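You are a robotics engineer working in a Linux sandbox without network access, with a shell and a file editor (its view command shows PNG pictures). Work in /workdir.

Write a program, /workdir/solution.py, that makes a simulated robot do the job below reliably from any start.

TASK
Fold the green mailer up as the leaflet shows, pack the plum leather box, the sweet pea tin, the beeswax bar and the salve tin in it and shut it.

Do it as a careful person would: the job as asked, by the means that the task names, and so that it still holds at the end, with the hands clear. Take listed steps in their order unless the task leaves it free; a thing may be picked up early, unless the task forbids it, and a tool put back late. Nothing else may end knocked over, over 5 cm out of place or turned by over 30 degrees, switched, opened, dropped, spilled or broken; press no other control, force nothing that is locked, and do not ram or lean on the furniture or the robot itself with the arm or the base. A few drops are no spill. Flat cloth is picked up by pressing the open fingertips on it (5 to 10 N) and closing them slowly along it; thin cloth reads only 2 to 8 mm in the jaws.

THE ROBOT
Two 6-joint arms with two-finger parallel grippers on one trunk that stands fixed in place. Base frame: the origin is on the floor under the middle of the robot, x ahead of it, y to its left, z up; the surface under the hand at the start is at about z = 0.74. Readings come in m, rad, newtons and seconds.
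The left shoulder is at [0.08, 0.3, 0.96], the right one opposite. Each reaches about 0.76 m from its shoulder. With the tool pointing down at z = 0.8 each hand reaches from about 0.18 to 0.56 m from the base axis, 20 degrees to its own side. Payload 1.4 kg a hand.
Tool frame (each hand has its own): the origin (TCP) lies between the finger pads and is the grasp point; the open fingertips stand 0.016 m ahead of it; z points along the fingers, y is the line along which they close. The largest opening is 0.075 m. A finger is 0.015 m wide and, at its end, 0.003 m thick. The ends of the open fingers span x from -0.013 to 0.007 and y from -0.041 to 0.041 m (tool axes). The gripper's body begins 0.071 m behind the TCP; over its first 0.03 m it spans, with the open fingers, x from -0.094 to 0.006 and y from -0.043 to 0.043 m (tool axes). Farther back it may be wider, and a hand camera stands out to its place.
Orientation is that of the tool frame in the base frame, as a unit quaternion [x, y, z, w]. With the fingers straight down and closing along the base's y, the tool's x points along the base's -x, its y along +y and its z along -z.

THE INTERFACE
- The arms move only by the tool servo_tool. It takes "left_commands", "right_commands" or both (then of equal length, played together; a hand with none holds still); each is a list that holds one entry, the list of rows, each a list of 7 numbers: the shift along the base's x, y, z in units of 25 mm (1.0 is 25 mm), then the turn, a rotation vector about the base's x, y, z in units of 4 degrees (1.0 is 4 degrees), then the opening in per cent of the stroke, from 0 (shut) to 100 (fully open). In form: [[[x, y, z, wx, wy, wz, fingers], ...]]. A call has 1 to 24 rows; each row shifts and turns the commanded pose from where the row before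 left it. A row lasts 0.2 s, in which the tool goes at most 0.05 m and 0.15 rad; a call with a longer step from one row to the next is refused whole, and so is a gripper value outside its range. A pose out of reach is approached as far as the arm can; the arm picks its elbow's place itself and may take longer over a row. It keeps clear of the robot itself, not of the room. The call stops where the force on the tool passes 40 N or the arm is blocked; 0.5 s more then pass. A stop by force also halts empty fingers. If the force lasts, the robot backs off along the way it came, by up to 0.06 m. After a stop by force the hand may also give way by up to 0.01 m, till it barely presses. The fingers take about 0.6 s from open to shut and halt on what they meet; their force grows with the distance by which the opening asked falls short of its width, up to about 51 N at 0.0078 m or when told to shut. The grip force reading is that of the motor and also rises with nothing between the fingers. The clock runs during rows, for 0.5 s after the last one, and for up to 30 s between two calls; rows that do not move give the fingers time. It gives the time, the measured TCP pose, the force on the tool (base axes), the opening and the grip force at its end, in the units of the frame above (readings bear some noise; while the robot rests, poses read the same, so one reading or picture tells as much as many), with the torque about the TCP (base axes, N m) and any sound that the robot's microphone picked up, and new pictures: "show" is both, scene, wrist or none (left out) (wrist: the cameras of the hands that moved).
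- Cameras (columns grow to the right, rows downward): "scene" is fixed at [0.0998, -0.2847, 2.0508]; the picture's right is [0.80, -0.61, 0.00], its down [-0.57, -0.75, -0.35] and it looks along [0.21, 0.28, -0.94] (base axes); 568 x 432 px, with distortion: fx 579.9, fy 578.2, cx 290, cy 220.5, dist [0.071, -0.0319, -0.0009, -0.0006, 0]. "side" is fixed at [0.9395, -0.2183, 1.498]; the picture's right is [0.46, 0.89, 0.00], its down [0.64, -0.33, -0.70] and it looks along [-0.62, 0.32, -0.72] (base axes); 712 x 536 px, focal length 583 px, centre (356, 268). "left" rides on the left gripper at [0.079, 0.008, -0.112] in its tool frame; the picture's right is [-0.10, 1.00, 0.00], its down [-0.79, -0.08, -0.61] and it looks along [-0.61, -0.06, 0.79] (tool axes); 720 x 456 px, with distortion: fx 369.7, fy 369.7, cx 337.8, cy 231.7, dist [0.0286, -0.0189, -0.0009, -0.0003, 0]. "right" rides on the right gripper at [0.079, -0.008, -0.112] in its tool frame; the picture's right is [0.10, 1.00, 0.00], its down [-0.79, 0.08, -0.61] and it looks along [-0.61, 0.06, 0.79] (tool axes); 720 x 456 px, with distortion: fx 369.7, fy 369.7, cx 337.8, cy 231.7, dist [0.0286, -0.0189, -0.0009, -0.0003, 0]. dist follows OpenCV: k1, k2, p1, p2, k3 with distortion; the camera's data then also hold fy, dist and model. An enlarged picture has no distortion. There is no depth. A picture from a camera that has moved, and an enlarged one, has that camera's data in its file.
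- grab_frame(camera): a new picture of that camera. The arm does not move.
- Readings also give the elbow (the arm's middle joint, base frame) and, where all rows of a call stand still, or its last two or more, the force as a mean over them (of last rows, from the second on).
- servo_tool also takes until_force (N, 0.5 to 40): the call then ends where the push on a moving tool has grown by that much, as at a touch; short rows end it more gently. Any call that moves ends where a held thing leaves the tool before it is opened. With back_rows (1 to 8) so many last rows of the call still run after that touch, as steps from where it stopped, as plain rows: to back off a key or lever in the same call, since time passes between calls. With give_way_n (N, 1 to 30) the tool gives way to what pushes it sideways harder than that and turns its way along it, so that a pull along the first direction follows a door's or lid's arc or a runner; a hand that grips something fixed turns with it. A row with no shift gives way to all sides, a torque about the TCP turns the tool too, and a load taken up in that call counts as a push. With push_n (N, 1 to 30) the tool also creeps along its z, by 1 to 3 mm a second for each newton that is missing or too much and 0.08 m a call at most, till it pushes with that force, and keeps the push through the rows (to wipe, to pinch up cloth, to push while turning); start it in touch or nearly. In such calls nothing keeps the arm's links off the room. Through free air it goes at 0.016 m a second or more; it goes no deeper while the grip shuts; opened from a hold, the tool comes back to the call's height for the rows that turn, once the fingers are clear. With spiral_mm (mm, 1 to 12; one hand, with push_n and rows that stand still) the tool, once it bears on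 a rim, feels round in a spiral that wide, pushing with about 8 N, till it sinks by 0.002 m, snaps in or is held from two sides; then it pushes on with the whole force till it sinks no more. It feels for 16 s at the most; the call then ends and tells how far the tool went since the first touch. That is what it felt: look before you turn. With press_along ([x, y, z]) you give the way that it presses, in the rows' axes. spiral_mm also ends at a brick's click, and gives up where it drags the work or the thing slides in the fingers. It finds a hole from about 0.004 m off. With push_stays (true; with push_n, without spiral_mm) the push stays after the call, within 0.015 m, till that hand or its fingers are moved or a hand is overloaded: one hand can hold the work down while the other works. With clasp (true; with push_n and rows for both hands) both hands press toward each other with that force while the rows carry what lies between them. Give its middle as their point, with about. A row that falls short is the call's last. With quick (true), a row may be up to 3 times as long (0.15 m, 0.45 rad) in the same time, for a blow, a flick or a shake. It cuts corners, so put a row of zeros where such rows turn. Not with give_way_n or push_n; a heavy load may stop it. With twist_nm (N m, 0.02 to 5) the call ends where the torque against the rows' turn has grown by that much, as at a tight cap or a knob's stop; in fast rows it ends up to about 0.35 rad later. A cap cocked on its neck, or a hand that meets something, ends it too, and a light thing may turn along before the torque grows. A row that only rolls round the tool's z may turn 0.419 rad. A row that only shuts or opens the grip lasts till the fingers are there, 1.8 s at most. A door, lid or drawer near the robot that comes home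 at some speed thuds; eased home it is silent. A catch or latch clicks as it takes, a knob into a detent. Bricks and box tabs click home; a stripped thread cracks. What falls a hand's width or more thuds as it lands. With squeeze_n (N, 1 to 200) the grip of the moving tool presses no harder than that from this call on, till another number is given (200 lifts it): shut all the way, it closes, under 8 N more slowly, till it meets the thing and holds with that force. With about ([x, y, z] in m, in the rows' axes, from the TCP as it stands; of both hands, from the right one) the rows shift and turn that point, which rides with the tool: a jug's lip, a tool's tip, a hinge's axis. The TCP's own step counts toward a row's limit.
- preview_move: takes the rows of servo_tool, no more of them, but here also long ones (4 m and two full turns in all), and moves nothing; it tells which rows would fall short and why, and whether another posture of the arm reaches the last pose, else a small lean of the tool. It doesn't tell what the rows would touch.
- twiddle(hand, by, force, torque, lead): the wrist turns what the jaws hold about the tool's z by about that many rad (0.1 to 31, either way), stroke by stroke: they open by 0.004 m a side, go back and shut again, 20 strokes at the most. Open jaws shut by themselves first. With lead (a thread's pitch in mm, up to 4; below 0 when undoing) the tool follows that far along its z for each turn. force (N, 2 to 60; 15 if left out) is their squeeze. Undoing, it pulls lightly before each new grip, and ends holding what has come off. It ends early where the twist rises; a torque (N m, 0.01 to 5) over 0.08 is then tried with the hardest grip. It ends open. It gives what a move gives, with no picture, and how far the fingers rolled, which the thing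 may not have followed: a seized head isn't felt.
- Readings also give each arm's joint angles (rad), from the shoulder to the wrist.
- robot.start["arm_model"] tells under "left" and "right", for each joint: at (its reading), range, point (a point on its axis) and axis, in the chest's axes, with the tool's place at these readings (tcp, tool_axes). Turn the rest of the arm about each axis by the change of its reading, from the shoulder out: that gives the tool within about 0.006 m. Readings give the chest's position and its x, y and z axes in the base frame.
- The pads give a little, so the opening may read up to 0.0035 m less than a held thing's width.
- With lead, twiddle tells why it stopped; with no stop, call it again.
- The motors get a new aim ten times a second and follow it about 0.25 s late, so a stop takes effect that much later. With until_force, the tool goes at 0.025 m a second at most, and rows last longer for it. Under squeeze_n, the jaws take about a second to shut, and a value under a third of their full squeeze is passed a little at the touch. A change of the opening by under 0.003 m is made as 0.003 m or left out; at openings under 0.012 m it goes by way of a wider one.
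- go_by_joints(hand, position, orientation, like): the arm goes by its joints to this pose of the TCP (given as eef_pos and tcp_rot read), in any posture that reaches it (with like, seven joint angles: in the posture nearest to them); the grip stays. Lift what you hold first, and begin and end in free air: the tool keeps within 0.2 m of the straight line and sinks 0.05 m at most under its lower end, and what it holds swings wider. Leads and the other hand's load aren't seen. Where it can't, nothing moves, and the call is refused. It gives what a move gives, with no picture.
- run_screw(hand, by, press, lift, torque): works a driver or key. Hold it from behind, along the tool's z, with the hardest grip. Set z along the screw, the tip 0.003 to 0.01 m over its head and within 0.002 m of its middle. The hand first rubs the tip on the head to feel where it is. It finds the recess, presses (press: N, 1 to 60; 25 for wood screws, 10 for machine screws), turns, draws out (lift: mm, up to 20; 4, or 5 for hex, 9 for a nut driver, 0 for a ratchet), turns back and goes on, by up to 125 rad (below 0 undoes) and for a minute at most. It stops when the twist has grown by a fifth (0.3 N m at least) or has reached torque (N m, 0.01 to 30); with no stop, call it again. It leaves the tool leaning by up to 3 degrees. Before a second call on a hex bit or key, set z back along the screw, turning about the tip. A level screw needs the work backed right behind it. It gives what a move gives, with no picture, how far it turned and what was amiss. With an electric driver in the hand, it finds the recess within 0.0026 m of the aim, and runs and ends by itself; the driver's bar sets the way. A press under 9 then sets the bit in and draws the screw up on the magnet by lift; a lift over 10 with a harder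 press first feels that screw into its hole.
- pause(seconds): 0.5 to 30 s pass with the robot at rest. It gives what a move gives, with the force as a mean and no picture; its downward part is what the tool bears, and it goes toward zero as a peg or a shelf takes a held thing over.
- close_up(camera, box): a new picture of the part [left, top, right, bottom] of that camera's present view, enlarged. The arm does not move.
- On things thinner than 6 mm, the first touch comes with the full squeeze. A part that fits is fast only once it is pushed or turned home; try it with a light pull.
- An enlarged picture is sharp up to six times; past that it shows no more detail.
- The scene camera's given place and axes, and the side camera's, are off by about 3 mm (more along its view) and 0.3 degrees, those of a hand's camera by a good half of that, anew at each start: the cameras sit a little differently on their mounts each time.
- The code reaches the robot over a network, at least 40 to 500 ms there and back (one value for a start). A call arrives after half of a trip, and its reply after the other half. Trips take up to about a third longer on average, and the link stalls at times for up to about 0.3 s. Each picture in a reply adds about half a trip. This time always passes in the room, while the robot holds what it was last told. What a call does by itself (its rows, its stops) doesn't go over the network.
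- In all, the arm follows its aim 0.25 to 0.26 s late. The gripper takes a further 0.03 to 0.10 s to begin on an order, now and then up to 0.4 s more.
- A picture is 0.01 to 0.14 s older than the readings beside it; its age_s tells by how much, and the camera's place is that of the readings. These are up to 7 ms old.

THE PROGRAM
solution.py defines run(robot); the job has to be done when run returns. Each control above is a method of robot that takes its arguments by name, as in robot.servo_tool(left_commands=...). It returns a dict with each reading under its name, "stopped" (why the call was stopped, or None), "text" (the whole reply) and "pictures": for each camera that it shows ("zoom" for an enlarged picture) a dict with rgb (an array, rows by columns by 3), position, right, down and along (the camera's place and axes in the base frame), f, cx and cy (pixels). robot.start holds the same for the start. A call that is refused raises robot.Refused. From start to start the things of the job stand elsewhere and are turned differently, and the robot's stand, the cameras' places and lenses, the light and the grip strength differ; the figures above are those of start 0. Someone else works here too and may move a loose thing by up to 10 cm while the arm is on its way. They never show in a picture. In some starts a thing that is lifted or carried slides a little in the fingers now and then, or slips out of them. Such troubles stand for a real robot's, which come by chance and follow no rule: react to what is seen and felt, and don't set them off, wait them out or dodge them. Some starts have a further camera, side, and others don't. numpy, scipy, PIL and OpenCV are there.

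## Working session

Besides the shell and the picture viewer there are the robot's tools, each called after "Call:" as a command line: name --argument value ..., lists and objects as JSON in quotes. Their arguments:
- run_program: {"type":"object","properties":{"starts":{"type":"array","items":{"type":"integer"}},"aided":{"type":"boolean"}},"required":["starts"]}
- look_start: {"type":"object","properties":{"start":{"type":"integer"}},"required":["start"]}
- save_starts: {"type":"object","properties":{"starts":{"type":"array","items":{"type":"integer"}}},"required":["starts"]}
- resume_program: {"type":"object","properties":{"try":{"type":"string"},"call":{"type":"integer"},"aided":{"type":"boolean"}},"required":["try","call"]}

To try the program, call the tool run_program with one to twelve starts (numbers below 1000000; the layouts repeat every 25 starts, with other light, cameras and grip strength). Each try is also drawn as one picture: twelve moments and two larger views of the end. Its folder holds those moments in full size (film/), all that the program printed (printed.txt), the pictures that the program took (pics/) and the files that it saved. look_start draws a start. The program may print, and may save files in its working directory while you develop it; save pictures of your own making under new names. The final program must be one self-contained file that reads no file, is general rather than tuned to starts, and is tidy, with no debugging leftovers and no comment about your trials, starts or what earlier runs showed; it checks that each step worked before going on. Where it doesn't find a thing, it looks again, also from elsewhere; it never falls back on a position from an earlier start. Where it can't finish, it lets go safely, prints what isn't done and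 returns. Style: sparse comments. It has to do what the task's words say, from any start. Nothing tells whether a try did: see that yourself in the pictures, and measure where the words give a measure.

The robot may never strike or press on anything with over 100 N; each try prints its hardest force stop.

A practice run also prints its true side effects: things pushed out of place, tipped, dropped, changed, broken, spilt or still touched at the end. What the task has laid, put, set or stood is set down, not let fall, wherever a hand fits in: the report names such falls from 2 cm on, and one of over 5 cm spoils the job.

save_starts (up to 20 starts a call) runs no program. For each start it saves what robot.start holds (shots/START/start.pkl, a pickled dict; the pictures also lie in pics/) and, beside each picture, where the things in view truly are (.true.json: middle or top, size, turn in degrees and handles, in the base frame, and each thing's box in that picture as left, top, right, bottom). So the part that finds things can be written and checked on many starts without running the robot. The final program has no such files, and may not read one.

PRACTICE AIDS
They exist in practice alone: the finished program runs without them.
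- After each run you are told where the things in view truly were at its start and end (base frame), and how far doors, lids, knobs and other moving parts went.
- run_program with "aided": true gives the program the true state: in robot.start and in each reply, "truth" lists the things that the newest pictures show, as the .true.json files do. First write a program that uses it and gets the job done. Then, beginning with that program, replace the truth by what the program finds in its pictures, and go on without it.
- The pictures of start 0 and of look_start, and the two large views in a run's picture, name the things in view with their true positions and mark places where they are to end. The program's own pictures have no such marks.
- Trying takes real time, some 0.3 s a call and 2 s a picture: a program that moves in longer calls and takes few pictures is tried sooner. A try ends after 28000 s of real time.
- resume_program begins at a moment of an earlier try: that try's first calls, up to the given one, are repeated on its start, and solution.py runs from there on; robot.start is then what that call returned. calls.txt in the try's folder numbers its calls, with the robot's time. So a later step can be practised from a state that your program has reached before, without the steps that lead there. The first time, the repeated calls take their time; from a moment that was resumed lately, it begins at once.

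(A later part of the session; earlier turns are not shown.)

Call:
resume_program --try "031_start22" --call 154 --aided true

```text
start 22: the program ran to its end; ended at 336 s after 27 calls; force stops 0; side effects: gift box front is still touched; gift box right side is still touched; gift box right inner is still touched; gift box right roll is still touched; picture: runs/033_start22/film.png
truly, at the start (base frame, m): green mailer middle [0.38, -0.007, 0.741], turned -89.0 degrees; plum leather box middle [0.399, -0.413, 0.749], turned -32.0 degrees; green mailer inside top [0.384, -0.007, 0.743], turned -89.0 degrees; sweet pea tin middle [0.583, 0.227, 0.748], turned -30.0 degrees; beeswax bar middle [0.361, 0.309, 0.748], turned 30.0 degrees; salve tin middle [0.517, -0.389, 0.749], turned -178.0 degrees; green mailer left front ear middle [0.278, 0.126, 0.741], turned to -0.0 degrees (shut 90.0, open 0.0); green mailer right inner wall middle [0.385, -0.224, 0.741], turned to 0.0 degrees (shut 90.0, open 0.0); green mailer right wall top middle [0.384, -0.187, 0.741], turned to 0.0 degrees (shut 90.0, open 0.0); green mailer left outer wall middle [0.377, 0.135, 0.741], turned to 0.0 degrees (shut 90.0, open 0.0); green mailer right outer wall middle [0.383, -0.15, 0.741], turned to 0.0 degrees (shut 90.0, open 0.0); green mailer right front ear middle [0.284, -0.144, 0.741], turned to -0.0 degrees (shut 90.0, open 0.0); green mailer left wall top middle [0.376, 0.173, 0.741], turned to 0.0 degrees (shut 90.0, open 0.0); green mailer left inner wall middle [0.375, 0.21, 0.741], turned to 0.0 degrees (shut 90.0, open 0.0); green mailer front wall middle [0.28, -0.009, 0.741], turned to 0.0 degrees (shut 90.0, open 0.0); green mailer right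 back ear middle [0.482, -0.14, 0.741], turned to 0.0 degrees (shut 90.0, open 0.0)
truly, at the end (base frame, m): green mailer middle [0.384, -0.008, 0.741], turned -92.0 degrees; plum leather box middle [0.399, -0.413, 0.749], turned -32.0 degrees; green mailer inside top [0.388, -0.009, 0.743], turned -92.0 degrees; sweet pea tin middle [0.583, 0.227, 0.748], turned -30.0 degrees; beeswax bar middle [0.361, 0.309, 0.748], turned 30.0 degrees; salve tin middle [0.517, -0.389, 0.749], turned -178.0 degrees; green mailer right inner wall middle [0.381, -0.107, 0.778], turned to 103.5 degrees (shut 90.0, open 0.0); green mailer right outer wall middle [0.381, -0.117, 0.776], turned to 89.6 degrees (shut 90.0, open 0.0); green mailer right back ear middle [0.421, -0.115, 0.777], turned to 89.6 degrees (shut 90.0, open 0.0); green mailer right wall top middle [0.381, -0.114, 0.811], turned to 71.1 degrees (shut 90.0, open 0.0); green mailer right front ear middle [0.344, -0.112, 0.774], turned to 89.6 degrees (shut 90.0, open 0.0); green mailer left front ear middle [0.322, 0.128, 0.774], turned to 1.1 degrees (shut 90.0, open 0.0); green mailer front wall middle [0.317, -0.007, 0.775], turned to 90.0 degrees (shut 90.0, open 0.0); green mailer left outer wall middle [0.388, 0.134, 0.742], turned to 0.4 degrees (shut 90.0, open 0.0); green mailer back wall middle [0.454, -0.011, 0.775], turned to 83.5 degrees (shut 90.0, open 0.0); green mailer right lid wing middle [0.46, -0.133, 0.875], turned to 1.2 degrees (shut 90.0, open 0.0)
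truly, parts that move: green mailer left front ear turns from 90 (shut) to 0 (open) degrees: -0 at the start, -0 to 1.2 on the way, 1.1 at the end; green mailer right inner wall turns from 90 (shut) to 0 (open) degrees: 0 at the start, 0 to 112.8 on the way, 103.5 at the end; green mailer right wall top turns from 90 (shut) to 0 (open) degrees: 0 at the start, 0 to 71.1 on the way, 71.1 at the end; green mailer left outer wall turns from 90 (shut) to 0 (open) degrees: 0 at the start, 0 to 0.5 on the way, 0.4 at the end; green mailer right outer wall turns from 90 (shut) to 0 (open) degrees: 0 at the start, 0 to 90.3 on the way, 89.6 at the end; green mailer right front ear turns from 90 (shut) to 0 (open) degrees: -0 at the start, -0 to 89.9 on the way, 89.6 at the end; green mailer left wall top turns from 90 (shut) to 0 (open) degrees: 0 at the start, 0 to 0.2 on the way, 0.2 at the end; green mailer left inner wall turns from 90 (shut) to 0 (open) degrees: 0 at the start, -0.2 to 0 on the way, -0.2 at the end
```

```bash
cd /workdir; cat runs/033_start22/log.txt | cut -c1-260; ls runs/033_start22 runs/033_start22/pics
```

```text
   across right 0 0.4 (((0.008), 0), -1, (24, 24, 0.4444444444444444))
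155 302s r [13, -274, 60] e[-1, 1, -3] F[0, -2, 1] g52  
   LOOK [98, 94] 156 302s dM [0.4, -0.4] -0.2  Lbe:-10 Lfe:1 Rbe:78? Rfe:82? Router:14 Rtop:18 Rwing:1? back:83 front:90 lid:1?
157 305s r [13, -275, 34] e[-1, -1, -1] F[0, -1, 2] g52  
158 307s r [12, -274, 26] e[-1, 0, -1] F[-1, -1, 2] g52  
159 311s r [15, -107, 84] e[6, 12, 6] F[0, 0, 4] g69  
160 313s r [15, -103, 69] e[6, 8, 4] F[2, -1, 6] g69  
   MID 162 313s dM [0.4, -0.4] -0.2  Lbe:-10 Lfe:1 Rbe:94(78) Rfe:90(82) Rinner:19(0) Router:88(14) Rtop:69(18) Rwing:1 back:79(82) front:90 lid:1?
      force right [-0.7 -1.2 -3.7] ff [ 0.   0.5 -4.3]
163 316s r [15, -96, 60] e[7, 6, 3] F[-2, -2, 5] g48  
   MID 165 316s dM [0.4, -0.4] -0.2  Lbe:-10? Lfe:1 Rbe:92(78) Rfe:90(82) Rinner:51(0) Router:88(14) Rtop:62(18) Rwing:1 back:80(82) front:90 lid:1?
      force right [-0.2 -0.7 -5.2] ff [ 0.   0.  -4.6]
166 319s r [14, -94, 50] e[6, 3, 3] F[-3, -2, 6] g35  
   MID 168 319s dM [0.4, -0.4] -0.2  Lbe:-10? Lfe:1 Rbe:89(78) Rfe:90(82) Rinner:72(0) Router:88(14) Rtop:62(18) Rwing:1 back:81(82) front:90 lid:1?
      force right [-0.   0.  -5.7] ff [ 0.   0.  -4.5]
169 322s r [13, -97, 45] e[5, 0, 8] F[-2, -4, 9] g25  
   MID 171 322s dM [0.4, -0.4] -0.2  Lbe:-10? Lfe:1 Rbe:89(78) Rfe:90(82) Rinner:95(0) Router:89(14) Rtop:59(18) Rwing:1 back:81 front:90 lid:1?
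      force right [ 1.4  1.1 -8.4] ff [ 0.   0.  -3.3]
172 325s r [13, -102, 36] e[5, 0, 8] F[-3, -4, 7] g16  
   MID 174 325s dM [0.4, -0.4] -0.2  Lbe:-10? Lfe:1 Rbe:90(78) Rfe:90(82) Rinner:111(0) Router:90(14) Rtop:60(18) Rwing:1 back:82 front:90 lid:1?
      force right [ 1.6  1.3 -8.8] ff [ 0.   0.  -2.5]
   seat [0. 0.]
175 329s r [17, -102, 28] e[-3, 2, -1] F[1, 1, 3] g14  
   MID 176 329s dM [0.4, 0.6] -0.2  Lbe:-10? Lfe:1 Rbe:90(78) Rfe:90(82) Rinner:113(0) Router:90(14) Rtop:60(18) Rwing:1 back:83 front:90 lid:1?
177 332s r [19, -102, 24] e[-1, 2, 7] F[-4, -3, 16] g14  
   MID 178 332s dM [0.4, 0.6] -0.2  Lbe:-10? Lfe:1 Rbe:90(78) Rfe:90(82) Rinner:109(0) Router:90(14) Rtop:66(18) Rwing:1 back:83 front:90 lid:1?
      force right [  5.6   1.1 -10.9] ff [ 0.  0. -4.]
179 334s r [22, -101, 27] e[2, 3, 9] F[-2, -2, 22] g14  
   MID 180 334s dM [0.4, 0.6] -0.2  Lbe:-10? Lfe:1 Rbe:90(78) Rfe:90(82) Rinner:104(0) Router:90(14) Rtop:71(18) Rwing:1 back:84 front:90 lid:1?
Traceback (most recent call last):
  File "solution.py", line 1634, in run
    try: f(robot)
         ~^^^^^^^
  File "solution.py", line 1701, in run
    s_side(x)
    ~~~~~~^^^
  File "solution.py", line 1696, in s_side
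    x.roll_side(best_plan([x.plan_side(h)],'side')); STEPWISE=False
    ~~~~~~~~~~~^^^^^^^^^^^^^^^^^^^^^^^^^^^^^^^^^^^^
  File "solution.py", line 1377, in roll_side
    return self.seat(hand)
           ~~~~~~~~~^^^^^^
  File "solution.py", line 1390, in seat
    self.move({hand: [Aim(astride(20, 17), 0.015, -f * EZ)]}, 0.005, rest=1)
    ~~~~~~~~~^^^^^^^^^^^^^^^^^^^^^^^^^^^^^^^^^^^^^^^^^^^^^^^^^^^^^^^^^^^^^^^
  File "solution.py", line 930, in move
    raise Failure('the arms would come too near each other')
<run_path>.Failure: the arms would come too near each other

END 00:37:19 cpu 3
runs/033_start22:
calls.txt
data.pkl
film
film.png
log.txt
pics
printed.txt
solution.py

runs/033_start22/pics:
187_right.json
187_right.png
189_right.json
189_right.png
195_right.json
195_right.png
196_zoom.json
196_zoom.png
198_right.json
198_right.png
199_zoom.json
199_zoom.png
201_right.json
201_right.png
202_zoom.json
202_zoom.png
204_right.json
204_right.png
205_zoom.json
205_zoom.png
207_right.json
207_right.png
208_zoom.json
208_zoom.png
210_zoom.json
210_zoom.png
213_zoom.json
213_zoom.png
215_zoom.json
215_zoom.png
```

View /workdir/runs/033_start22/film.png

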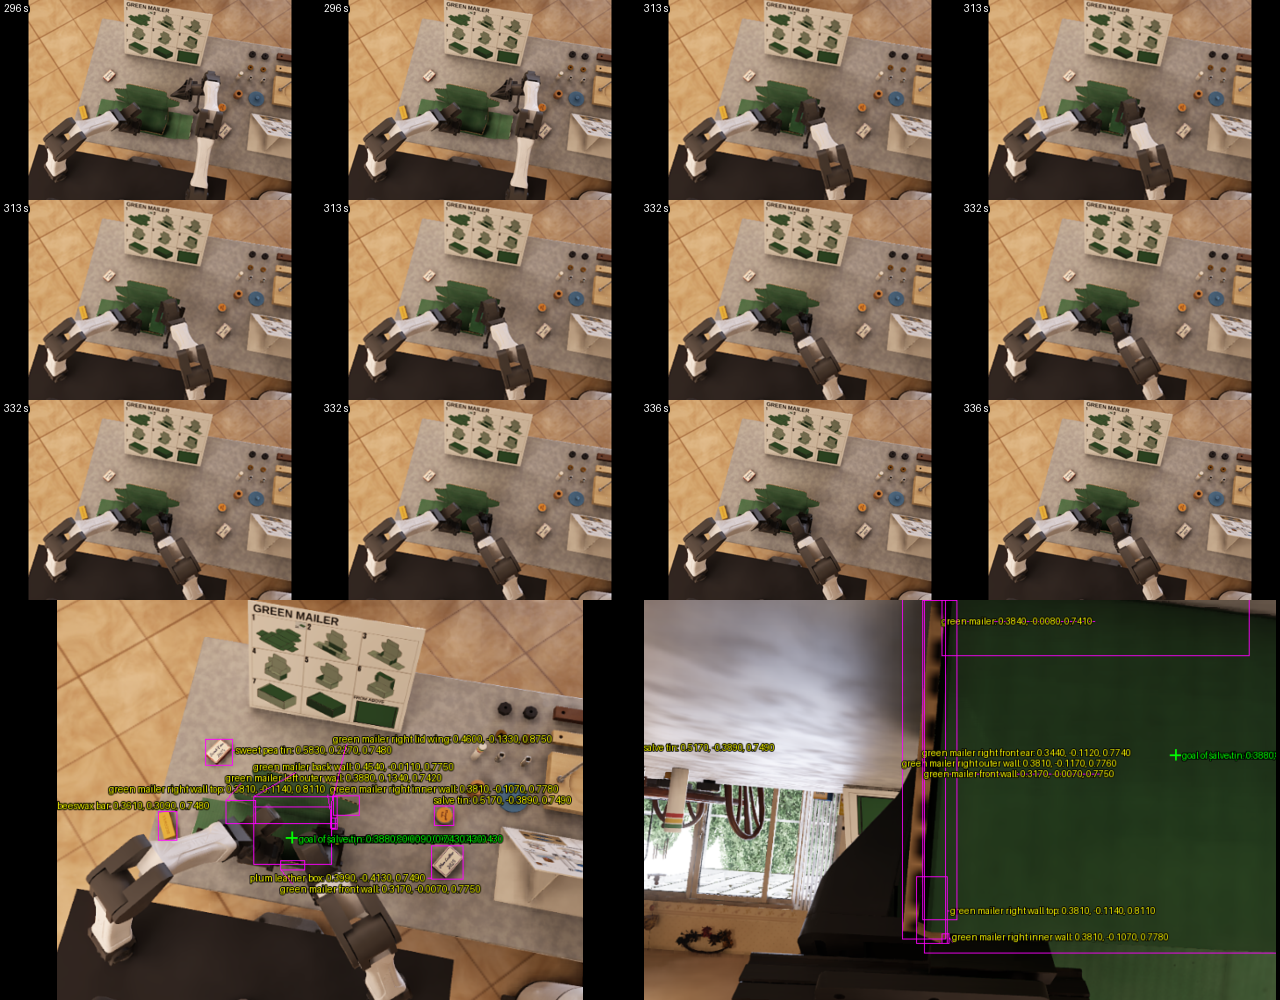

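```bash
cd /workdir; ls runs; cat src/b_model.py
```

```text
003_start3
004_start2
005_start2
006_start2
007_start5
008_start2
009_start2
010_start2
011_start2
012_start2
013_start2
014_start2
015_start2
016_start2
017_start2
018_start2
019_start2
020_start2
020_start3
020_start5
020_start9
021_start16
021_start2
021_start3
022_start16
022_start2
022_start3
023_start16
023_start3
023_start5
023_start8
024_start16
024_start5
025_start16
025_start5
026_start16
026_start2
026_start22
027_start16
027_start2
027_start22
028_start16
028_start2
028_start22
028_start5
029_start16
029_start2
029_start22
029_start5
030_start16
031_start2
031_start22
031_start5
032_start22
033_start22


# The blank, in its own frame: origin under the middle of the floor, x toward the lid, y to the left.
CARD = 0.0028


class Panel:
    def __init__(self, parent, point, axis, outline, holes=()):
        self.parent, self.axis, self.point = parent, np.array(axis, float), mm(*point, 500 * CARD)
        self.rings = [np.array(ring, float) / 1000 for ring in (outline, *holes)]
        self.length = np.ptp(self.rings[0] @ self.axis[:2])
        hull = cv2.convexHull(np.array(outline, np.float32))[:, 0] / 1000
        sides = np.roll(hull, -1, 0) - hull
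        self.walls = np.c_[sides[:, 1], -sides[:, 0]] / np.linalg.norm(sides, axis=1)[:, None]
        self.limits = (self.walls * hull).sum(1)
        spots, normals = [], []
        for k, ring in enumerate(self.rings):
            ahead = np.roll(ring, -1, 0)
            sense = np.sign((ring[:, 0] * ahead[:, 1] - ring[:, 1] * ahead[:, 0]).sum()) * (-1 if k else 1)
            for a, b in zip(ring, ahead):
                n = int(round(np.linalg.norm(b - a) / 0.005))
                for t in (np.arange(n) + 0.5) / max(n, 1):
                    spots.append([*(a + t * (b - a)), 0])
                    normals.append(sense * unit([b[1] - a[1], a[0] - b[0], 0]))
        self.spots, self.normals = np.array(spots), np.array(normals)
        self.corners = np.r_[np.c_[hull, 0 * hull[:, 0]], self.spots[::5]] + CARD / 2 * EZ

    def beyond(self, flat):
        return (self.walls @ flat.T - self.limits[:, None]).max(0)


def make_panels():
    def both(half):
        return half + [(x, -y) for x, y in half[::-1]]

    def wide(half):
        return half + [(-x, y) for x, y in half[::-1]]

    slots = [[(a * 21.5, b * 98.8), (a * 49, b * 98.8), (a * 49, b * 104), (a * 21.5, b * 104)]
             for a in (1, -1) for b in (1, -1)]
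    panels = {
        'floor': Panel(None, (0, 0), EZ, both([(-66.5, 108.2), (66.5, 108.2)]), slots),
        'front': Panel('floor', (-66.5, 0), EY, both(
            [(-123.3, 2), (-124.8, 5.6), (-128.4, 9.5), (-134, 11.3), (-134, 105), (-66.5, 105)])),
        'back': Panel('floor', (66.5, 0), -EY, both([(66.5, 105), (134.2, 105)])),
        'lid': Panel('back', (134.2, 0), -EY, both([(134.2, 97.5), (263.5, 97.5)])),
        'tuck': Panel('lid', (263.5, 0), -EY, both(
            [(263.5, 91.8), (302, 91.8), (311, 90.3), (317.7, 86.5), (323.3, 78.8), (325, 70)]))}
    ear = [(70, 104.8), (70, 162.5), (73.5, 166.6), (116, 166.6), (129, 142.5), (131.3, 104.8)]
    for hand, s in SIDE.items():
        for name, parent, at, outline in (
                ('front ear', 'front', 104.8, [(-x, y) for x, y in ear]),
                ('back ear', 'back', 104.8, ear),
                ('outer', 'floor', 108.2, wide([(68, 108.2), (68, 176.3)])),
                ('top', hand + ' outer', 176.3, wide([(64, 176.3), (64, 183.1)])),
                ('inner', hand + ' top', 183.1, wide([(62.8, 183.1), (60.5, 248.3)])),
                ('wing', 'lid', 96, [(137, 96), (139, 106.5), (143, 115), (151, 126), (162.3, 136.3),
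                                     (191.8, 155.2), (235.8, 155.2), (257.6, 96)])):
            panels[f'{hand} {name}'] = Panel(parent, (0, s * at), s * EX, [(x, s * y) for x, y in outline])
    for name, panel in panels.items():
        outside = (panel.spots + 0.0007 * panel.normals)[:, :2]
        panel.cut = np.all([other.beyond(outside) > 0 for other in panels.values() if other is not panel], 0)
        panel.chain = [] if panel.parent is None else panels[panel.parent].chain + [name]
    return panels


PANELS = make_panels()
FOLDS = [name for name in PANELS if name != 'floor']


def panel_poses(M, angles):
    """Pose of each panel, from the floor's pose and the fold angles in degrees."""
    poses = {'floor': M}
    for name in FOLDS:
        panel = PANELS[name]
        poses[name] = poses[panel.parent] @ hinge(panel.point, panel.axis, rad(angles.get(name, 0)))
    return poses


def first_hit(eye, targets, poses, skip=None):
    """How far along each ray (1 at its target) the first panel lies."""
    nearest = np.full(len(targets), np.inf)
    for name, T in poses.items():
        if name != skip:
            start = (eye - T[:3, 3]) @ T[:3, :3]
            rays = (targets - eye) @ T[:3, :3]
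            t = (np.clip(start[2], 0, CARD) - start[2]) / (rays[:, 2] + 1e-12)
            hit = (t > 0) & (PANELS[name].beyond(start[:2] + t[:, None] * rays[:, :2]) < 0)
            nearest[hit] = np.minimum(nearest[hit], t[hit])
    return nearest
```

```bash
cd /workdir; for r in runs/02[5-9]* runs/03[0-2]*; do echo "== $r"; grep -E 'MID|CHECKPOINT' -A0 $r/log.txt | cut -c1-170 | head -24; done | head -150
```

```text
== runs/025_start16
CHECKPOINT survey 9 t=12.2 19:31:13 cpu 2
--
   MID 19 28s dM [1.4, 1.0] -0.1  Rbe:37(0)
--
CHECKPOINT backpry 24 t=30.4 19:32:23 cpu 4
--
   MID 37 54s dM [0.9, 0.2] -0.1  Rbe:13 back:65(-0)
--
CHECKPOINT backhoist 44 t=59.6 19:34:14 cpu 5
--
   MID 54 86s dM [0.3, -1.0] 0.2  Rbe:14 Rwing:-2(-0) back:17(24) lid:-2
--
CHECKPOINT half 59 t=90.8 19:36:15 cpu 7
--
   MID 67 113s dM [2.1, 1.0] 0.9 tilt3 Lbe:1 Lfe:3(0) Louter:3(-0) Rbe:14 Rwing:5(-0) back:36(17)
--
   MID 69 116s dM [2.0, 2.0] 0.9 tilt8 Lbe:-2(0) Lfe:3(0) Louter:4(-0) Ltop:4(-0) Rbe:14 Rwing:3(-0) back:57(17) lid:2(-1)
--
   MID 71 118s dM [-0.9, 0.7] -0.1  Lbe:-1 Lfe:1 Rbe:14 Rwing:1 back:89(17) lid:5(-1)
--
   MID 73 121s dM [-0.9, 0.7] -0.1 tilt1 Lbe:-1 Lfe:1 Louter:1 Rbe:14? Rwing:1 back:116(17) lid:6(-1)
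--
   MID 75 123s dM [-0.9, 0.7] -0.1  Lbe:-2(0) Lfe:1 Rbe:14? Rwing:1 back:136(17) lid:11(-1)
--
== runs/025_start5
CHECKPOINT survey 9 t=12.3 19:31:11 cpu 2
--
   MID 19 29s dM [2.5, 1.3] 0.2  Lbe:39(0)
--
CHECKPOINT backpry 24 t=30.5 19:32:22 cpu 4
--
   MID 37 54s dM [0.8, 1.0] 0.2  Lbe:15 back:65(-0)
--
CHECKPOINT backhoist 44 t=60.0 19:34:14 cpu 5
--
   MID 53 85s dM [1.3, 1.9] 0.5  Lbe:15 Lwing:-2(-0) back:17(24) lid:-2(-0)
--
CHECKPOINT half 58 t=88.9 19:36:07 cpu 7
== runs/026_start16
CHECKPOINT survey 9 t=12.4 20:21:08 cpu 3
--
   MID 18 29s dM [1.4, 1.0] -0.1  Rbe:39(0)
--
CHECKPOINT backpry 23 t=30.5 20:22:30 cpu 4
--
   MID 33 49s dM [-0.4, 1.2] -0.1  Rbe:14(16) back:65(-0) front:1
--
CHECKPOINT backhoist 41 t=55.5 20:24:05 cpu 5
--
   MID 48 76s dM [-0.6, -1.0] -0.0  Lbe:1 Lfe:1 Rbe:12(15) back:24 front:1?
--
CHECKPOINT back 53 t=79.4 20:25:32 cpu 8
--
   MID 65 102s dM [1.6, -0.6] 0.3  Lbe:1 Lfe:1 Rbe:12?(10) Rfe:46(0) Rwing:1? back:18?(95) lid:-1?
--
CHECKPOINT frontpry 70 t=104.1 20:26:55 cpu 9
--
   MID 79 122s dM [3.1, -2.4] -1.6  Lbe:1?(-1) Lfe:1 Rbe:12(10) Rfe:21 Rwing:1? back:19(95) front:54(0) lid:-1?
--
CHECKPOINT fronthoist 83 t=122.0 20:27:58 cpu 10
--
CHECKPOINT grip 96 t=137.9 20:29:19 cpu 11
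--
== runs/026_start2
CHECKPOINT survey 9 t=13.9 20:21:12 cpu 3
--
   MID 18 31s dM [0.9, -3.6] -0.1  Lbe:43(0)
--
CHECKPOINT backpry 23 t=33.4 20:22:40 cpu 4
--
   MID 34 56s dM [1.3, -4.1] 0.9  Lbe:16(18) back:66(-0)
--
CHECKPOINT backhoist 42 t=63.2 20:24:26 cpu 5
--
   MID 50 86s dM [-0.4, -3.3] 0.1  Lbe:16 Lfe:1 Rbe:1 back:25
--
CHECKPOINT back 55 t=90.3 20:26:04 cpu 8
--
   MID 68 115s dM [-0.2, -3.1] 0.2  Lbe:16? Lfe:43(0) Rbe:1 Rwing:1? back:23?(94)
--
CHECKPOINT frontpry 73 t=116.7 20:27:32 cpu 9
--
   MID 82 136s dM [-3.3, -3.0] -0.8  Lbe:16 Lfe:17 Rbe:1? Rwing:1? back:22(90) front:48(-0) lid:-0?(-3)
--
CHECKPOINT fronthoist 86 t=136.3 20:28:33 cpu 10
--
CHECKPOINT grip 100 t=156.3 20:30:19 cpu 11
--
== runs/026_start22
CHECKPOINT survey 9 t=15.4 20:21:15 cpu 3
--
   MID 18 35s dM [-2.0, -1.2] -0.4  Lbe:46(0)
--
CHECKPOINT backpry 23 t=37.7 20:22:55 cpu 4
--
   MID 34 62s dM [-3.9, -3.4] 0.6  Lbe:19 back:65(-0) front:1
--
CHECKPOINT backhoist 42 t=70.0 20:24:41 cpu 5
--
   MID 49 94s dM [-1.9, -1.6] -0.0  Lbe:19 Lfe:1 Rbe:1 back:25 front:1?
--
CHECKPOINT back 54 t=97.6 20:26:18 cpu 8
== runs/027_start16
CHECKPOINT survey 9 t=12.3 20:41:01 cpu 3
--
   MID 19 30s dM [1.5, 0.9] -0.1  Rbe:47(0)
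--
CHECKPOINT backpry 24 t=32.1 20:42:22 cpu 4
--
   MID 35 53s dM [0.9, 1.3] -0.1  Rbe:18(21) back:65(-0)
--
CHECKPOINT backhoist 43 t=59.7 20:44:05 cpu 5
== runs/027_start2
CHECKPOINT survey 9 t=13.8 20:41:05 cpu 3
--
   MID 18 31s dM [0.8, -3.5] -0.1  Lbe:43(0)
--
CHECKPOINT backpry 23 t=33.3 20:42:25 cpu 4
--
   MID 33 55s dM [1.4, -6.0] -0.1  Lbe:16(18) back:66(-0)
--
CHECKPOINT backhoist 41 t=62.2 20:44:09 cpu 5
--
   MID 49 87s dM [0.4, -3.3] -0.5  Lbe:16 Lwing:-3(-0) back:14(25) lid:-2(-0)
--
CHECKPOINT back 54 t=90.9 20:45:42 cpu 8
--
   MID 65 112s dM [-0.0, -3.1] -0.5  Lbe:16 Lwing:-2?(-0) Rfe:11(0) back:18 lid:-2?
--
CHECKPOINT frontpry 70 t=114.6 20:47:05 cpu 9
--
   MID 81 137s dM [-1.9, -5.4] -0.5  Lbe:16? Lwing:-2?(-0) Rfe:12 back:20(18) front:54(-0) lid:-2?
--
CHECKPOINT fronthoist 85 t=137.2 20:48:23 cpu 10
--
CHECKPOINT grip 98 t=157.4 20:49:54 cpu 11
--
== runs/027_start22
CHECKPOINT survey 9 t=14.9 20:41:07 cpu 3
--
   MID 19 36s dM [-1.9, -1.2] -0.4  Lbe:44(0)
--
CHECKPOINT backpry 24 t=38.4 20:42:42 cpu 4
--
   MID 35 63s dM [-3.0, -4.4] 0.6  Lbe:17(19) back:65(-0) front:1
--
CHECKPOINT backhoist 43 t=71.2 20:44:33 cpu 5
--
   MID 51 96s dM [-2.7, -1.6] -0.5  Lbe:18 Rinner:-1 Router:1 Rtop:-1 Rwing:1 back:22(26)
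```

```bash
cd /workdir; cat src/a_core.py src/c_space.py
```

```text
import re
from contextlib import suppress
from itertools import product

import cv2
import numpy as np
from scipy.spatial.transform import Rotation as Rot

HANDS = ('left', 'right')
SIDE = {'left': 1, 'right': -1}
OTHER = {'left': 'right', 'right': 'left'}
EX, EY, EZ = np.eye(3)
TABLE_Z = 0.74
rad, deg = np.radians, np.degrees


class Failure(Exception):
    pass


class Stopped(Failure):
    pass


def mm(*values):
    return np.array(values, float) / 1000


def unit(v):
    return np.asarray(v, float) / np.linalg.norm(v)


def rot(axis, angle):
    return cv2.Rodrigues(np.asarray(axis, float) * float(angle))[0]


def rotvec(R):
    return Rot.from_matrix(R).as_rotvec()


def pose(R=np.eye(3), p=(0, 0, 0)):
    T = np.zeros(np.broadcast_shapes(np.shape(R)[:-2], np.shape(p)[:-1]) + (4, 4))
    T[..., :3, :3], T[..., :3, 3], T[..., 3, 3] = R, p, 1
    return T


def inv(T):
    return pose(T[:3, :3].T, -T[:3, :3].T @ T[:3, 3])


def apply(T, X):
    return np.asarray(X, float) @ T[:3, :3].T + T[:3, 3]


def hinge(point, axis, angle):
    R = rot(axis, angle)
    return pose(R, point - R @ point)


def shifted(T, by):
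    return pose(p=by) @ T


def between(A, B, t):
    turn = rotvec(B[:3, :3] @ A[:3, :3].T)
    return pose(rot(turn, t) @ A[:3, :3], A[:3, 3] + t * (B[:3, 3] - A[:3, 3]))


def distance(A, B):
    return np.linalg.norm(A[:3, 3] - B[:3, 3]), np.linalg.norm(rotvec(A[:3, :3] @ B[:3, :3].T))


def heading(T):
    return np.arctan2(T[1, 0], T[0, 0])


def steps(first, last, size):
    return np.linspace(first, last, max(2, int(np.ceil(abs(last - first) / size)) + 1))


Q_MIN = np.array([-2.583, -1.536, 0.035, -1.536, 0.035, -2.059])
Q_MAX = np.array([3.019, 2.059, 3.054, 1.536, 3.107, 2.059])
STIFFNESS = np.array([80, 80, 80, 10, 10, 10.0])
UPPER_ARM, FOREARM = 0.264, np.hypot(0.245, 0.06)
DOWN = np.diag([-1.0, 1.0, -1.0])
TIP = mm(0, 0, 16)
STROKE = 0.075


def joint_frames(hand, q):
    """Tool pose, and a point and the axis of each joint."""
    s = SIDE[hand]
    q0, q1, q2, q3, q4, q5 = np.moveaxis(q, -1, 0)[..., None]
    ahead = np.cos(q0) * EX - s * np.sin(q0) * EY
    across = np.cos(q0) * EY + s * np.sin(q0) * EX

    def slanted(angle):
        return np.sin(angle) * ahead + np.cos(angle) * EZ

    foot = 0 * ahead + (0.06, 0.3 * s, 0.96)
    shoulder = foot + 0.02 * ahead
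    elbow = shoulder + UPPER_ARM * slanted(q1)
    top = elbow + 0.245 * slanted(q1 + q2) + 0.06 * slanted(q1 + q2 - np.pi / 2)
    down, forward = slanted(q1 + q2 + q3), slanted(q1 + q2 + q3 - np.pi / 2)
    wrist = top + 0.074 * down
    z, side = np.sin(q4) * down - s * np.cos(q4) * across, np.sin(q4) * across + s * np.cos(q4) * down
    x, y = -np.cos(q5) * forward - s * np.sin(q5) * side, np.cos(q5) * side - s * np.sin(q5) * forward
    return (pose(np.stack([x, y, z], -1), wrist + 0.044 * x + 0.1663 * z),
            np.stack([foot, shoulder, elbow, top, wrist, wrist], -2),
            np.stack([0 * ahead - s * EZ, across, across, across, s * forward, -s * z], -2))


def give(hand, q, push):
    """How far the soft joints' aims must lead for the fingertips to exert this force."""
    T, points, axes = joint_frames(hand, q)
    tip = T[..., None, :3, :] @ (*TIP, 1)
    return np.cross(axes, tip - points) @ np.asarray(push, float) / STIFFNESS


def solve_joints(hand, T):
    """Elbow-up joint angles for tool poses; the elbow's angle is negative where the arm is too short."""
    s = SIDE[hand]
    x, y, z = np.moveaxis(T[..., :3, :] @ (-0.044, 0, -0.1663, 1) - (0.06, 0.3 * s, 0.96), -1, 0)
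    yaw = np.arctan2(y, x)
    R = T[..., :3, :3] @ DOWN
    cos, sin = np.cos(yaw)[..., None], np.sin(yaw)[..., None]
    ahead, across = cos * R[..., 0, :] + sin * R[..., 1, :], cos * R[..., 1, :] - sin * R[..., 0, :]
    pitch = np.arctan2(ahead[..., 2], R[..., 2, 2])
    lean = -np.arcsin(np.clip(across[..., 2], -1, 1))
    roll = np.arctan2(across[..., 0], across[..., 1])
    u, v = np.hypot(x, y) - 0.02 + 0.074 * np.sin(pitch), z + 0.074 * np.cos(pitch)
    c = (u * u + v * v - UPPER_ARM ** 2 - FOREARM ** 2) / (2 * UPPER_ARM * FOREARM)
    bend = np.arccos(np.clip(c, -1, 1))
    shoulder = np.arctan2(u, v) - np.arctan2(FOREARM * np.sin(bend), UPPER_ARM + FOREARM * np.cos(bend))
    elbow = np.where(c > 1, -c, bend + np.arctan2(0.06, 0.245))
    return np.stack([-s * yaw, shoulder, elbow, pitch + np.pi - shoulder - elbow, np.pi / 2 + s * lean, s * roll], -1)


def joint_room(q):
    """How far the joints are from their limits, and the elbow and the wrist from lying straight."""
    return np.min([np.minimum(q - Q_MIN, Q_MAX - q).min(-1), q[..., 2] - 0.5, q[..., 4] - 0.09], 0)


def finger_balls():
    """Rows of x, y (outward from the pad), z and radius in mm."""
    balls = []
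    for z, r, n in ((14.5, 1.5, 3), (8, 2, 3), (0, 2.4, 4), (-10, 3, 5), (-22, 5, 5), (-36, 8, 5), (-52, 11, 5), (-64, 12, 5)):
        slant = max(-94, -6 - (16 - z) * 88 / 73)
        for t in np.linspace(0, 1, n):
            thick = max(min(r, 3), r * (1 - 0.4 * t))
            balls.append((6 - r + t * (slant + 1.5 * thick - 6 + r), thick, z, thick))
    return balls


def tool_balls(hand, finger, rail):
    """Centres, radii and the jaw that carries each."""
    eye = np.array([90, 8 * SIDE[hand], -122])
    balls = [(x, jaw * y, z, r, jaw) for x, y, z, r in finger for jaw in (1, -1)]
    balls += [(*ball, 0) for ball in rail]
    balls += [(-44, 0, -115, 32, 0), (-44, 0, -140, 33, 0), (-44, 0, -170, 42, 0), (*eye, 20, 0)]
    balls += [(*(eye * (t, t, 1)), 10, 0) for t in (0, 0.22, 0.44, 0.66)]
    balls = np.array(balls, float)
    return balls[:, :3] / 1000, balls[:, 3] / 1000, balls[:, 4]


FINE = {hand: tool_balls(hand, finger_balls(),
                         [(x, y, -86, 15) for x in (-79, -56, -32, -9) for y in (-28, 0, 28)]
                         + [(x, y, -78, 7) for x in (-87, -1) for y in (-36, 36)]) for hand in HANDS}
COARSE = {hand: tool_balls(hand, [(-3, 2, 4, 13), (-17, 5, -22, 24), (-14, 10, -55, 25), (-48, 9, -50, 24), (-81, 11, -64, 19)],
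                           [(x, y, -85, 28) for x in (-74, -14) for y in (-23, 23)]) for hand in HANDS}
LINK_RADII = mm(41, 42, 41, 35, 35, 35, 52, 52, 46, 38, 38, 38)


def body(hand, q, gap, model):
    """Centres and radii of balls that cover the hand and the arm, for several sets of joint angles."""
    centres, radii, jaws = model[hand]
    centres = centres + np.outer(jaws * gap / 2, EY)
    T, points, axes = joint_frames(hand, np.reshape(q, (-1, 6)))
    _, shoulder, elbow, top, wrist, _ = points.transpose(1, 0, 2)
    knee = elbow + (top - elbow) * 0.29 + np.cross(top - elbow, axes[:, 1]) * 0.175
    links = [wrist + 0.063 * SIDE[hand] * axes[:, 4], (wrist + top) / 2] + [top + t * (knee - top) for t in (0, 0.24, 0.48, 0.72, 1)]
    links += [(knee + elbow) / 2] + [elbow + t * (shoulder - elbow) for t in (0, 0.25, 0.5, 0.75)]
    tool = centres @ T[:, :3, :3].transpose(0, 2, 1) + T[:, None, :3, 3]
    return np.concatenate([tool, np.stack(links, 1)], 1), np.r_[radii, LINK_RADII]


def box_distance(X, T, half):
    beyond = np.abs(apply(inv(T), X)) - half
    return np.linalg.norm(np.maximum(beyond, 0), axis=-1) + np.minimum(beyond.max(-1), 0)


STAND = [(pose(p=(0.025, 0, 0.82)), mm(135, 440, 30)), (pose(p=(-0.1, 0, 1.2)), mm(40, 40, 400))]
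MARGINS = np.r_[np.clip(0.14 * np.linalg.norm(FINE['left'][0] - TIP, axis=1) - 0.003, -0.002, 0.014), np.full(len(LINK_RADII), 0.016)]
ARM_MARGIN, STAND_MARGIN = 0.024, 0.016
TIGHT = 60


def stand_room(X, radii):
    return np.min([(box_distance(X[:, :-3], *box) - radii[:-3]).min(1) for box in STAND], 0)


def apart(left, right):
    (X, a), (Y, b) = left, right
    return (np.linalg.norm(X[:, :, None] - Y[:, None], axis=-1) - a[:, None] - b).min((1, 2))


def overlap(X, radii, others):
    flat, (centres, sizes) = X.reshape(-1, 3).astype(np.float32), (np.float32(part) for part in others)
    room = np.sqrt(np.abs((flat ** 2).sum(1) + (centres ** 2).sum(1)[:, None] - 2 * centres @ flat.T)) - sizes[:, None]
    return (radii - room.min(0).reshape(X.shape[:2])).max(1)


class Space:
    """What a hand keeps clear of: the table, panels, boxes, the robot's stand and the other arm.

    The arms keep apart both where they are and where their aims lead, as the robot's own check asks."""

    def __init__(self, panels, boxes=(), arm=None, lead=None):
        self.panels, self.boxes, self.arm, self.lead = panels, list(boxes), arm, lead

    def beside(self, hand, T, gap, push=(0, 0, 0)):
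        q = solve_joints(hand, T)
        arm, lead = ((X[0], radii) for X, radii in (body(hand, a, gap, COARSE) for a in (q, q + give(hand, q, push))))
        return Space(self.panels, self.boxes, arm, lead)

    def room(self, X, reach):
        room = X[:, 2] - TABLE_Z
        for T, half in self.boxes:
            near = np.flatnonzero(X[:, 2] < T[2, 3] + np.abs(T[2, :3]) @ half + reach)
            room[near] = np.minimum(room[near], box_distance(X[near], T, half))
        for name, T in self.panels.items():
            off = np.abs(X @ T[:3, 2] - T[:3, 3] @ T[:3, 2] - CARD / 2) - CARD / 2
            near = np.flatnonzero(off < reach)
            flat = (X[near] - T[:3, 3]) @ T[:3, :2]
            beyond = PANELS[name].beyond(flat)
            room[near] = np.minimum(room[near], np.hypot(np.maximum(beyond, 0), np.maximum(off[near], 0)))
        return room

    def pierced(self, hand, T, gap):
        """For sequences of tool poses: at which of them a finger has passed through a panel."""
        centres, _, jaws = FINE[hand]
        X = (centres + np.outer(jaws * gap / 2, EY)) @ np.swapaxes(T[..., :3, :3], -1, -2) + T[..., None, :3, 3]
        hits = np.zeros(X.shape[:-1], bool)[..., 1:, :]
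        for name, frame in self.panels.items():
            local = apply(inv(frame), X) - CARD / 2 * EZ
            before, after = local[..., :-1, :, :], local[..., 1:, :, :]
            over = before[..., 2] * after[..., 2] < 0
            before, after = before[over], after[over]
            flat = (before + (after - before) * before[:, 2:] / (before - after)[:, 2:])[:, :2]
            hits[over] |= PANELS[name].beyond(flat) < 0.002
        return np.cumsum(hits.any(-1), -1) > 0

    def cost(self, hand, T, gap, extra=0.0, push=(0, 0, 0)):
        """Roughly the square, in mm, of how much room is missing at each tool pose; over TIGHT is too little."""
        q = solve_joints(hand, T)
        cost = (np.maximum(0.16 - joint_room(q), 0) * 75) ** 2
        live = np.flatnonzero(cost < 400)
        cost[cost >= 400] = 1e4
        if not len(live):
            return cost
        places = [(q[live], self.arm)]
        if np.any(push) or self.arm and np.any(self.arm[0] != self.lead[0]):
            lead = q[live] + give(hand, q[live], push)
            cost[live] += (np.maximum(0.06 - joint_room(lead), 0) * 100) ** 2
            places.append((lead, self.lead))
        lack = np.zeros(len(live))
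        for angles, other in places:
            X, radii = body(hand, angles, gap, COARSE)
            lack = np.maximum(lack, STAND_MARGIN - stand_room(X, radii))
            if other:
                lack = np.maximum(lack, overlap(X, radii, other) + ARM_MARGIN + extra)
        cost[live] += (800 * lack) ** 2
        live = live[cost[live] < 400]
        X, radii = body(hand, q[live], gap, FINE)
        reach = np.tile(radii + MARGINS + extra, len(live))
        lack = 1000 * np.maximum(reach - self.room(X.reshape(-1, 3), reach), 0).reshape(X.shape[:2])
        cost[live] += 0.7 * lack.max(1, initial=0) ** 2 + 0.15 * (lack ** 2).sum(1)
        return cost


def orientations():
    k = np.arange(190) + 0.5
    tilt, bearing = np.arccos(1 - 1.1 * k / len(k)), k * np.pi * (3 - 5 ** 0.5)
    leans = Rot.from_rotvec(np.c_[np.cos(bearing), np.sin(bearing), 0 * k] * tilt[:, None]).as_matrix()
    return np.array([lean @ rot(EZ, roll) @ DOWN for lean in leans for roll in rad(np.arange(0, 360, 15))])


ORIENTATIONS = orientations()
JITTER = Rot.from_rotvec(np.r_[[[0, 0, 0]], np.random.default_rng(0).normal(0, rad(4), (120, 3))]).as_matrix()


class Station:
    """A moment of a stroke: place(R) gives the tool poses for orientations R, and what each costs."""

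    def __init__(self, space, gap=0.0, push=(0, 0, 0), place=None):
        self.place, self.space, self.gap, self.push = place, space, gap, push


def steer(hand, stations):
    """Tool poses through the stations that keep the most room and turn little, and the worst cost among them."""
    options = [ORIENTATIONS] * len(stations)
    for _ in range(3):
        layers, total = [], None
        for station, R in zip(stations, options):
            T, wish = station.place(R)
            T, wish = T[wish < 200], wish[wish < 200]
            cost = station.space.cost(hand, T, station.gap, push=station.push)
            keep = np.flatnonzero(cost < 400)
            if not len(keep):
                return None, np.inf
            T, cost, own = T[keep], cost[keep], (cost + wish)[keep]
            came = None
            if layers:
                now, last = (np.float32(deg(solve_joints(hand, poses))) for poses in (T, layers[-1][0]))
                turn = (now ** 2).sum(1)[:, None] + (last ** 2).sum(1) - 2 * now @ last.T
                through = total.astype(np.float32) + 0.02 * turn + 2 * np.maximum(turn - 26 ** 2, 0)
                came = through.argmin(1)
                own = own + through[np.arange(len(came)), came]
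            layers.append((T, cost, came))
            total = own
        k, path, worst = total.argmin(), [], 0
        for T, cost, came in layers[::-1]:
            path.insert(0, T[k])
            worst = max(worst, cost[k])
            k = None if came is None else came[k]
        options = [JITTER @ T[:3, :3] for T in path]
    if np.abs(np.diff(solve_joints(hand, np.array(path)), axis=0)).max() > rad(32):
        worst = max(worst, 2 * TIGHT)
    return path, worst


def choose(hand, strokes, stations, wish):
    """The best of several whole strokes (stroke, station, 4, 4), and its worst cost."""
    worst, total = np.zeros(len(strokes)), np.array(wish, float)
    for k, station in enumerate(stations):
        live = np.flatnonzero(worst < 400)
        cost = station.space.cost(hand, strokes[live, k], station.gap, push=station.push)
        worst[live] = np.maximum(worst[live], cost)
        total[live] += cost / len(stations)
    best = np.argmin(total + worst)
    return best, worst[best]


def joint_line(hand, A, B, step=0.02):
    a, b = solve_joints(hand, A), solve_joints(hand, B)
    shift, turn = distance(A, B)
    n = int(np.ceil(max(shift, 0.22 * turn, 0.2 * np.abs(a - b).max(), step) / step))
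    return joint_frames(hand, a + np.arange(1, n + 1)[:, None] / n * (b - a))[0]


def route(hand, A, B, gaps, space, extra, tries):
    """A way between two tool poses that is clear for both openings of the jaws, as a list of poses, or None."""
    random = np.random.default_rng(1)
    cramped = {gap: 10 + 1.3 * space.cost(hand, np.array([A, B]), gap, extra) for gap in gaps}

    def clear(T):
        fade = np.clip(1.3 - np.linalg.norm(T[:, None, :3, 3] - [A[:3, 3], B[:3, 3]], axis=2) / 0.03, 0, 1)
        return all(np.all(space.cost(hand, T, gap, extra) < np.maximum((fade * ends).max(1), 20)) for gap, ends in cramped.items())

    def leg(C, D):
        line = np.concatenate([[C], joint_line(hand, C, D, 0.008)])
        return clear(line[::5]) and not any(space.pierced(hand, line, gap).any() for gap in gaps) and clear(line)

    def exits(T):
        ways = (EZ, -T[:3, 2], unit(EZ / 2 - T[:3, 2]), unit(EZ + SIDE[hand] * EY), SIDE[hand] * EY, unit(EZ - EX))
        places = [shifted(T, length * way) for length in (0.04, 0.08, 0.13) for way in ways]
        return [T] + [C for C in places if clear(C[None]) and leg(T, C)]

    if leg(A, B):
        return list(joint_line(hand, A, B))
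    starts, ends = exits(A), exits(B)
    ways = [(C, D) for C in starts for D in ends]
    ways.sort(key=lambda way: sum(distance(*pair)[0] for pair in zip((A, *way), (*way, B))))
    ways = ways[1:40]
    for k in range(tries):
        C, D = starts[random.integers(len(starts))], ends[random.integers(len(ends))]
        via = between(C, D, random.uniform(0.2, 0.8))
        spread = 0.03 + 0.0008 * k
        via = pose(rot(random.normal(0, 4 * spread, 3), 1) @ via[:3, :3],
                   via[:3, 3] + spread * (random.normal(0, 1, 3) + EZ + SIDE[hand] * EY / 2))
        if clear(via[None]):
            ways.append((C, via, D))
    for way in ways:
        if all(leg(C, D) for C, D in zip(way, way[1:])):
            return [T for C, D in zip((A, *way), (*way, B)) if C is not D for T in joint_line(hand, C, D)]
    return None
```

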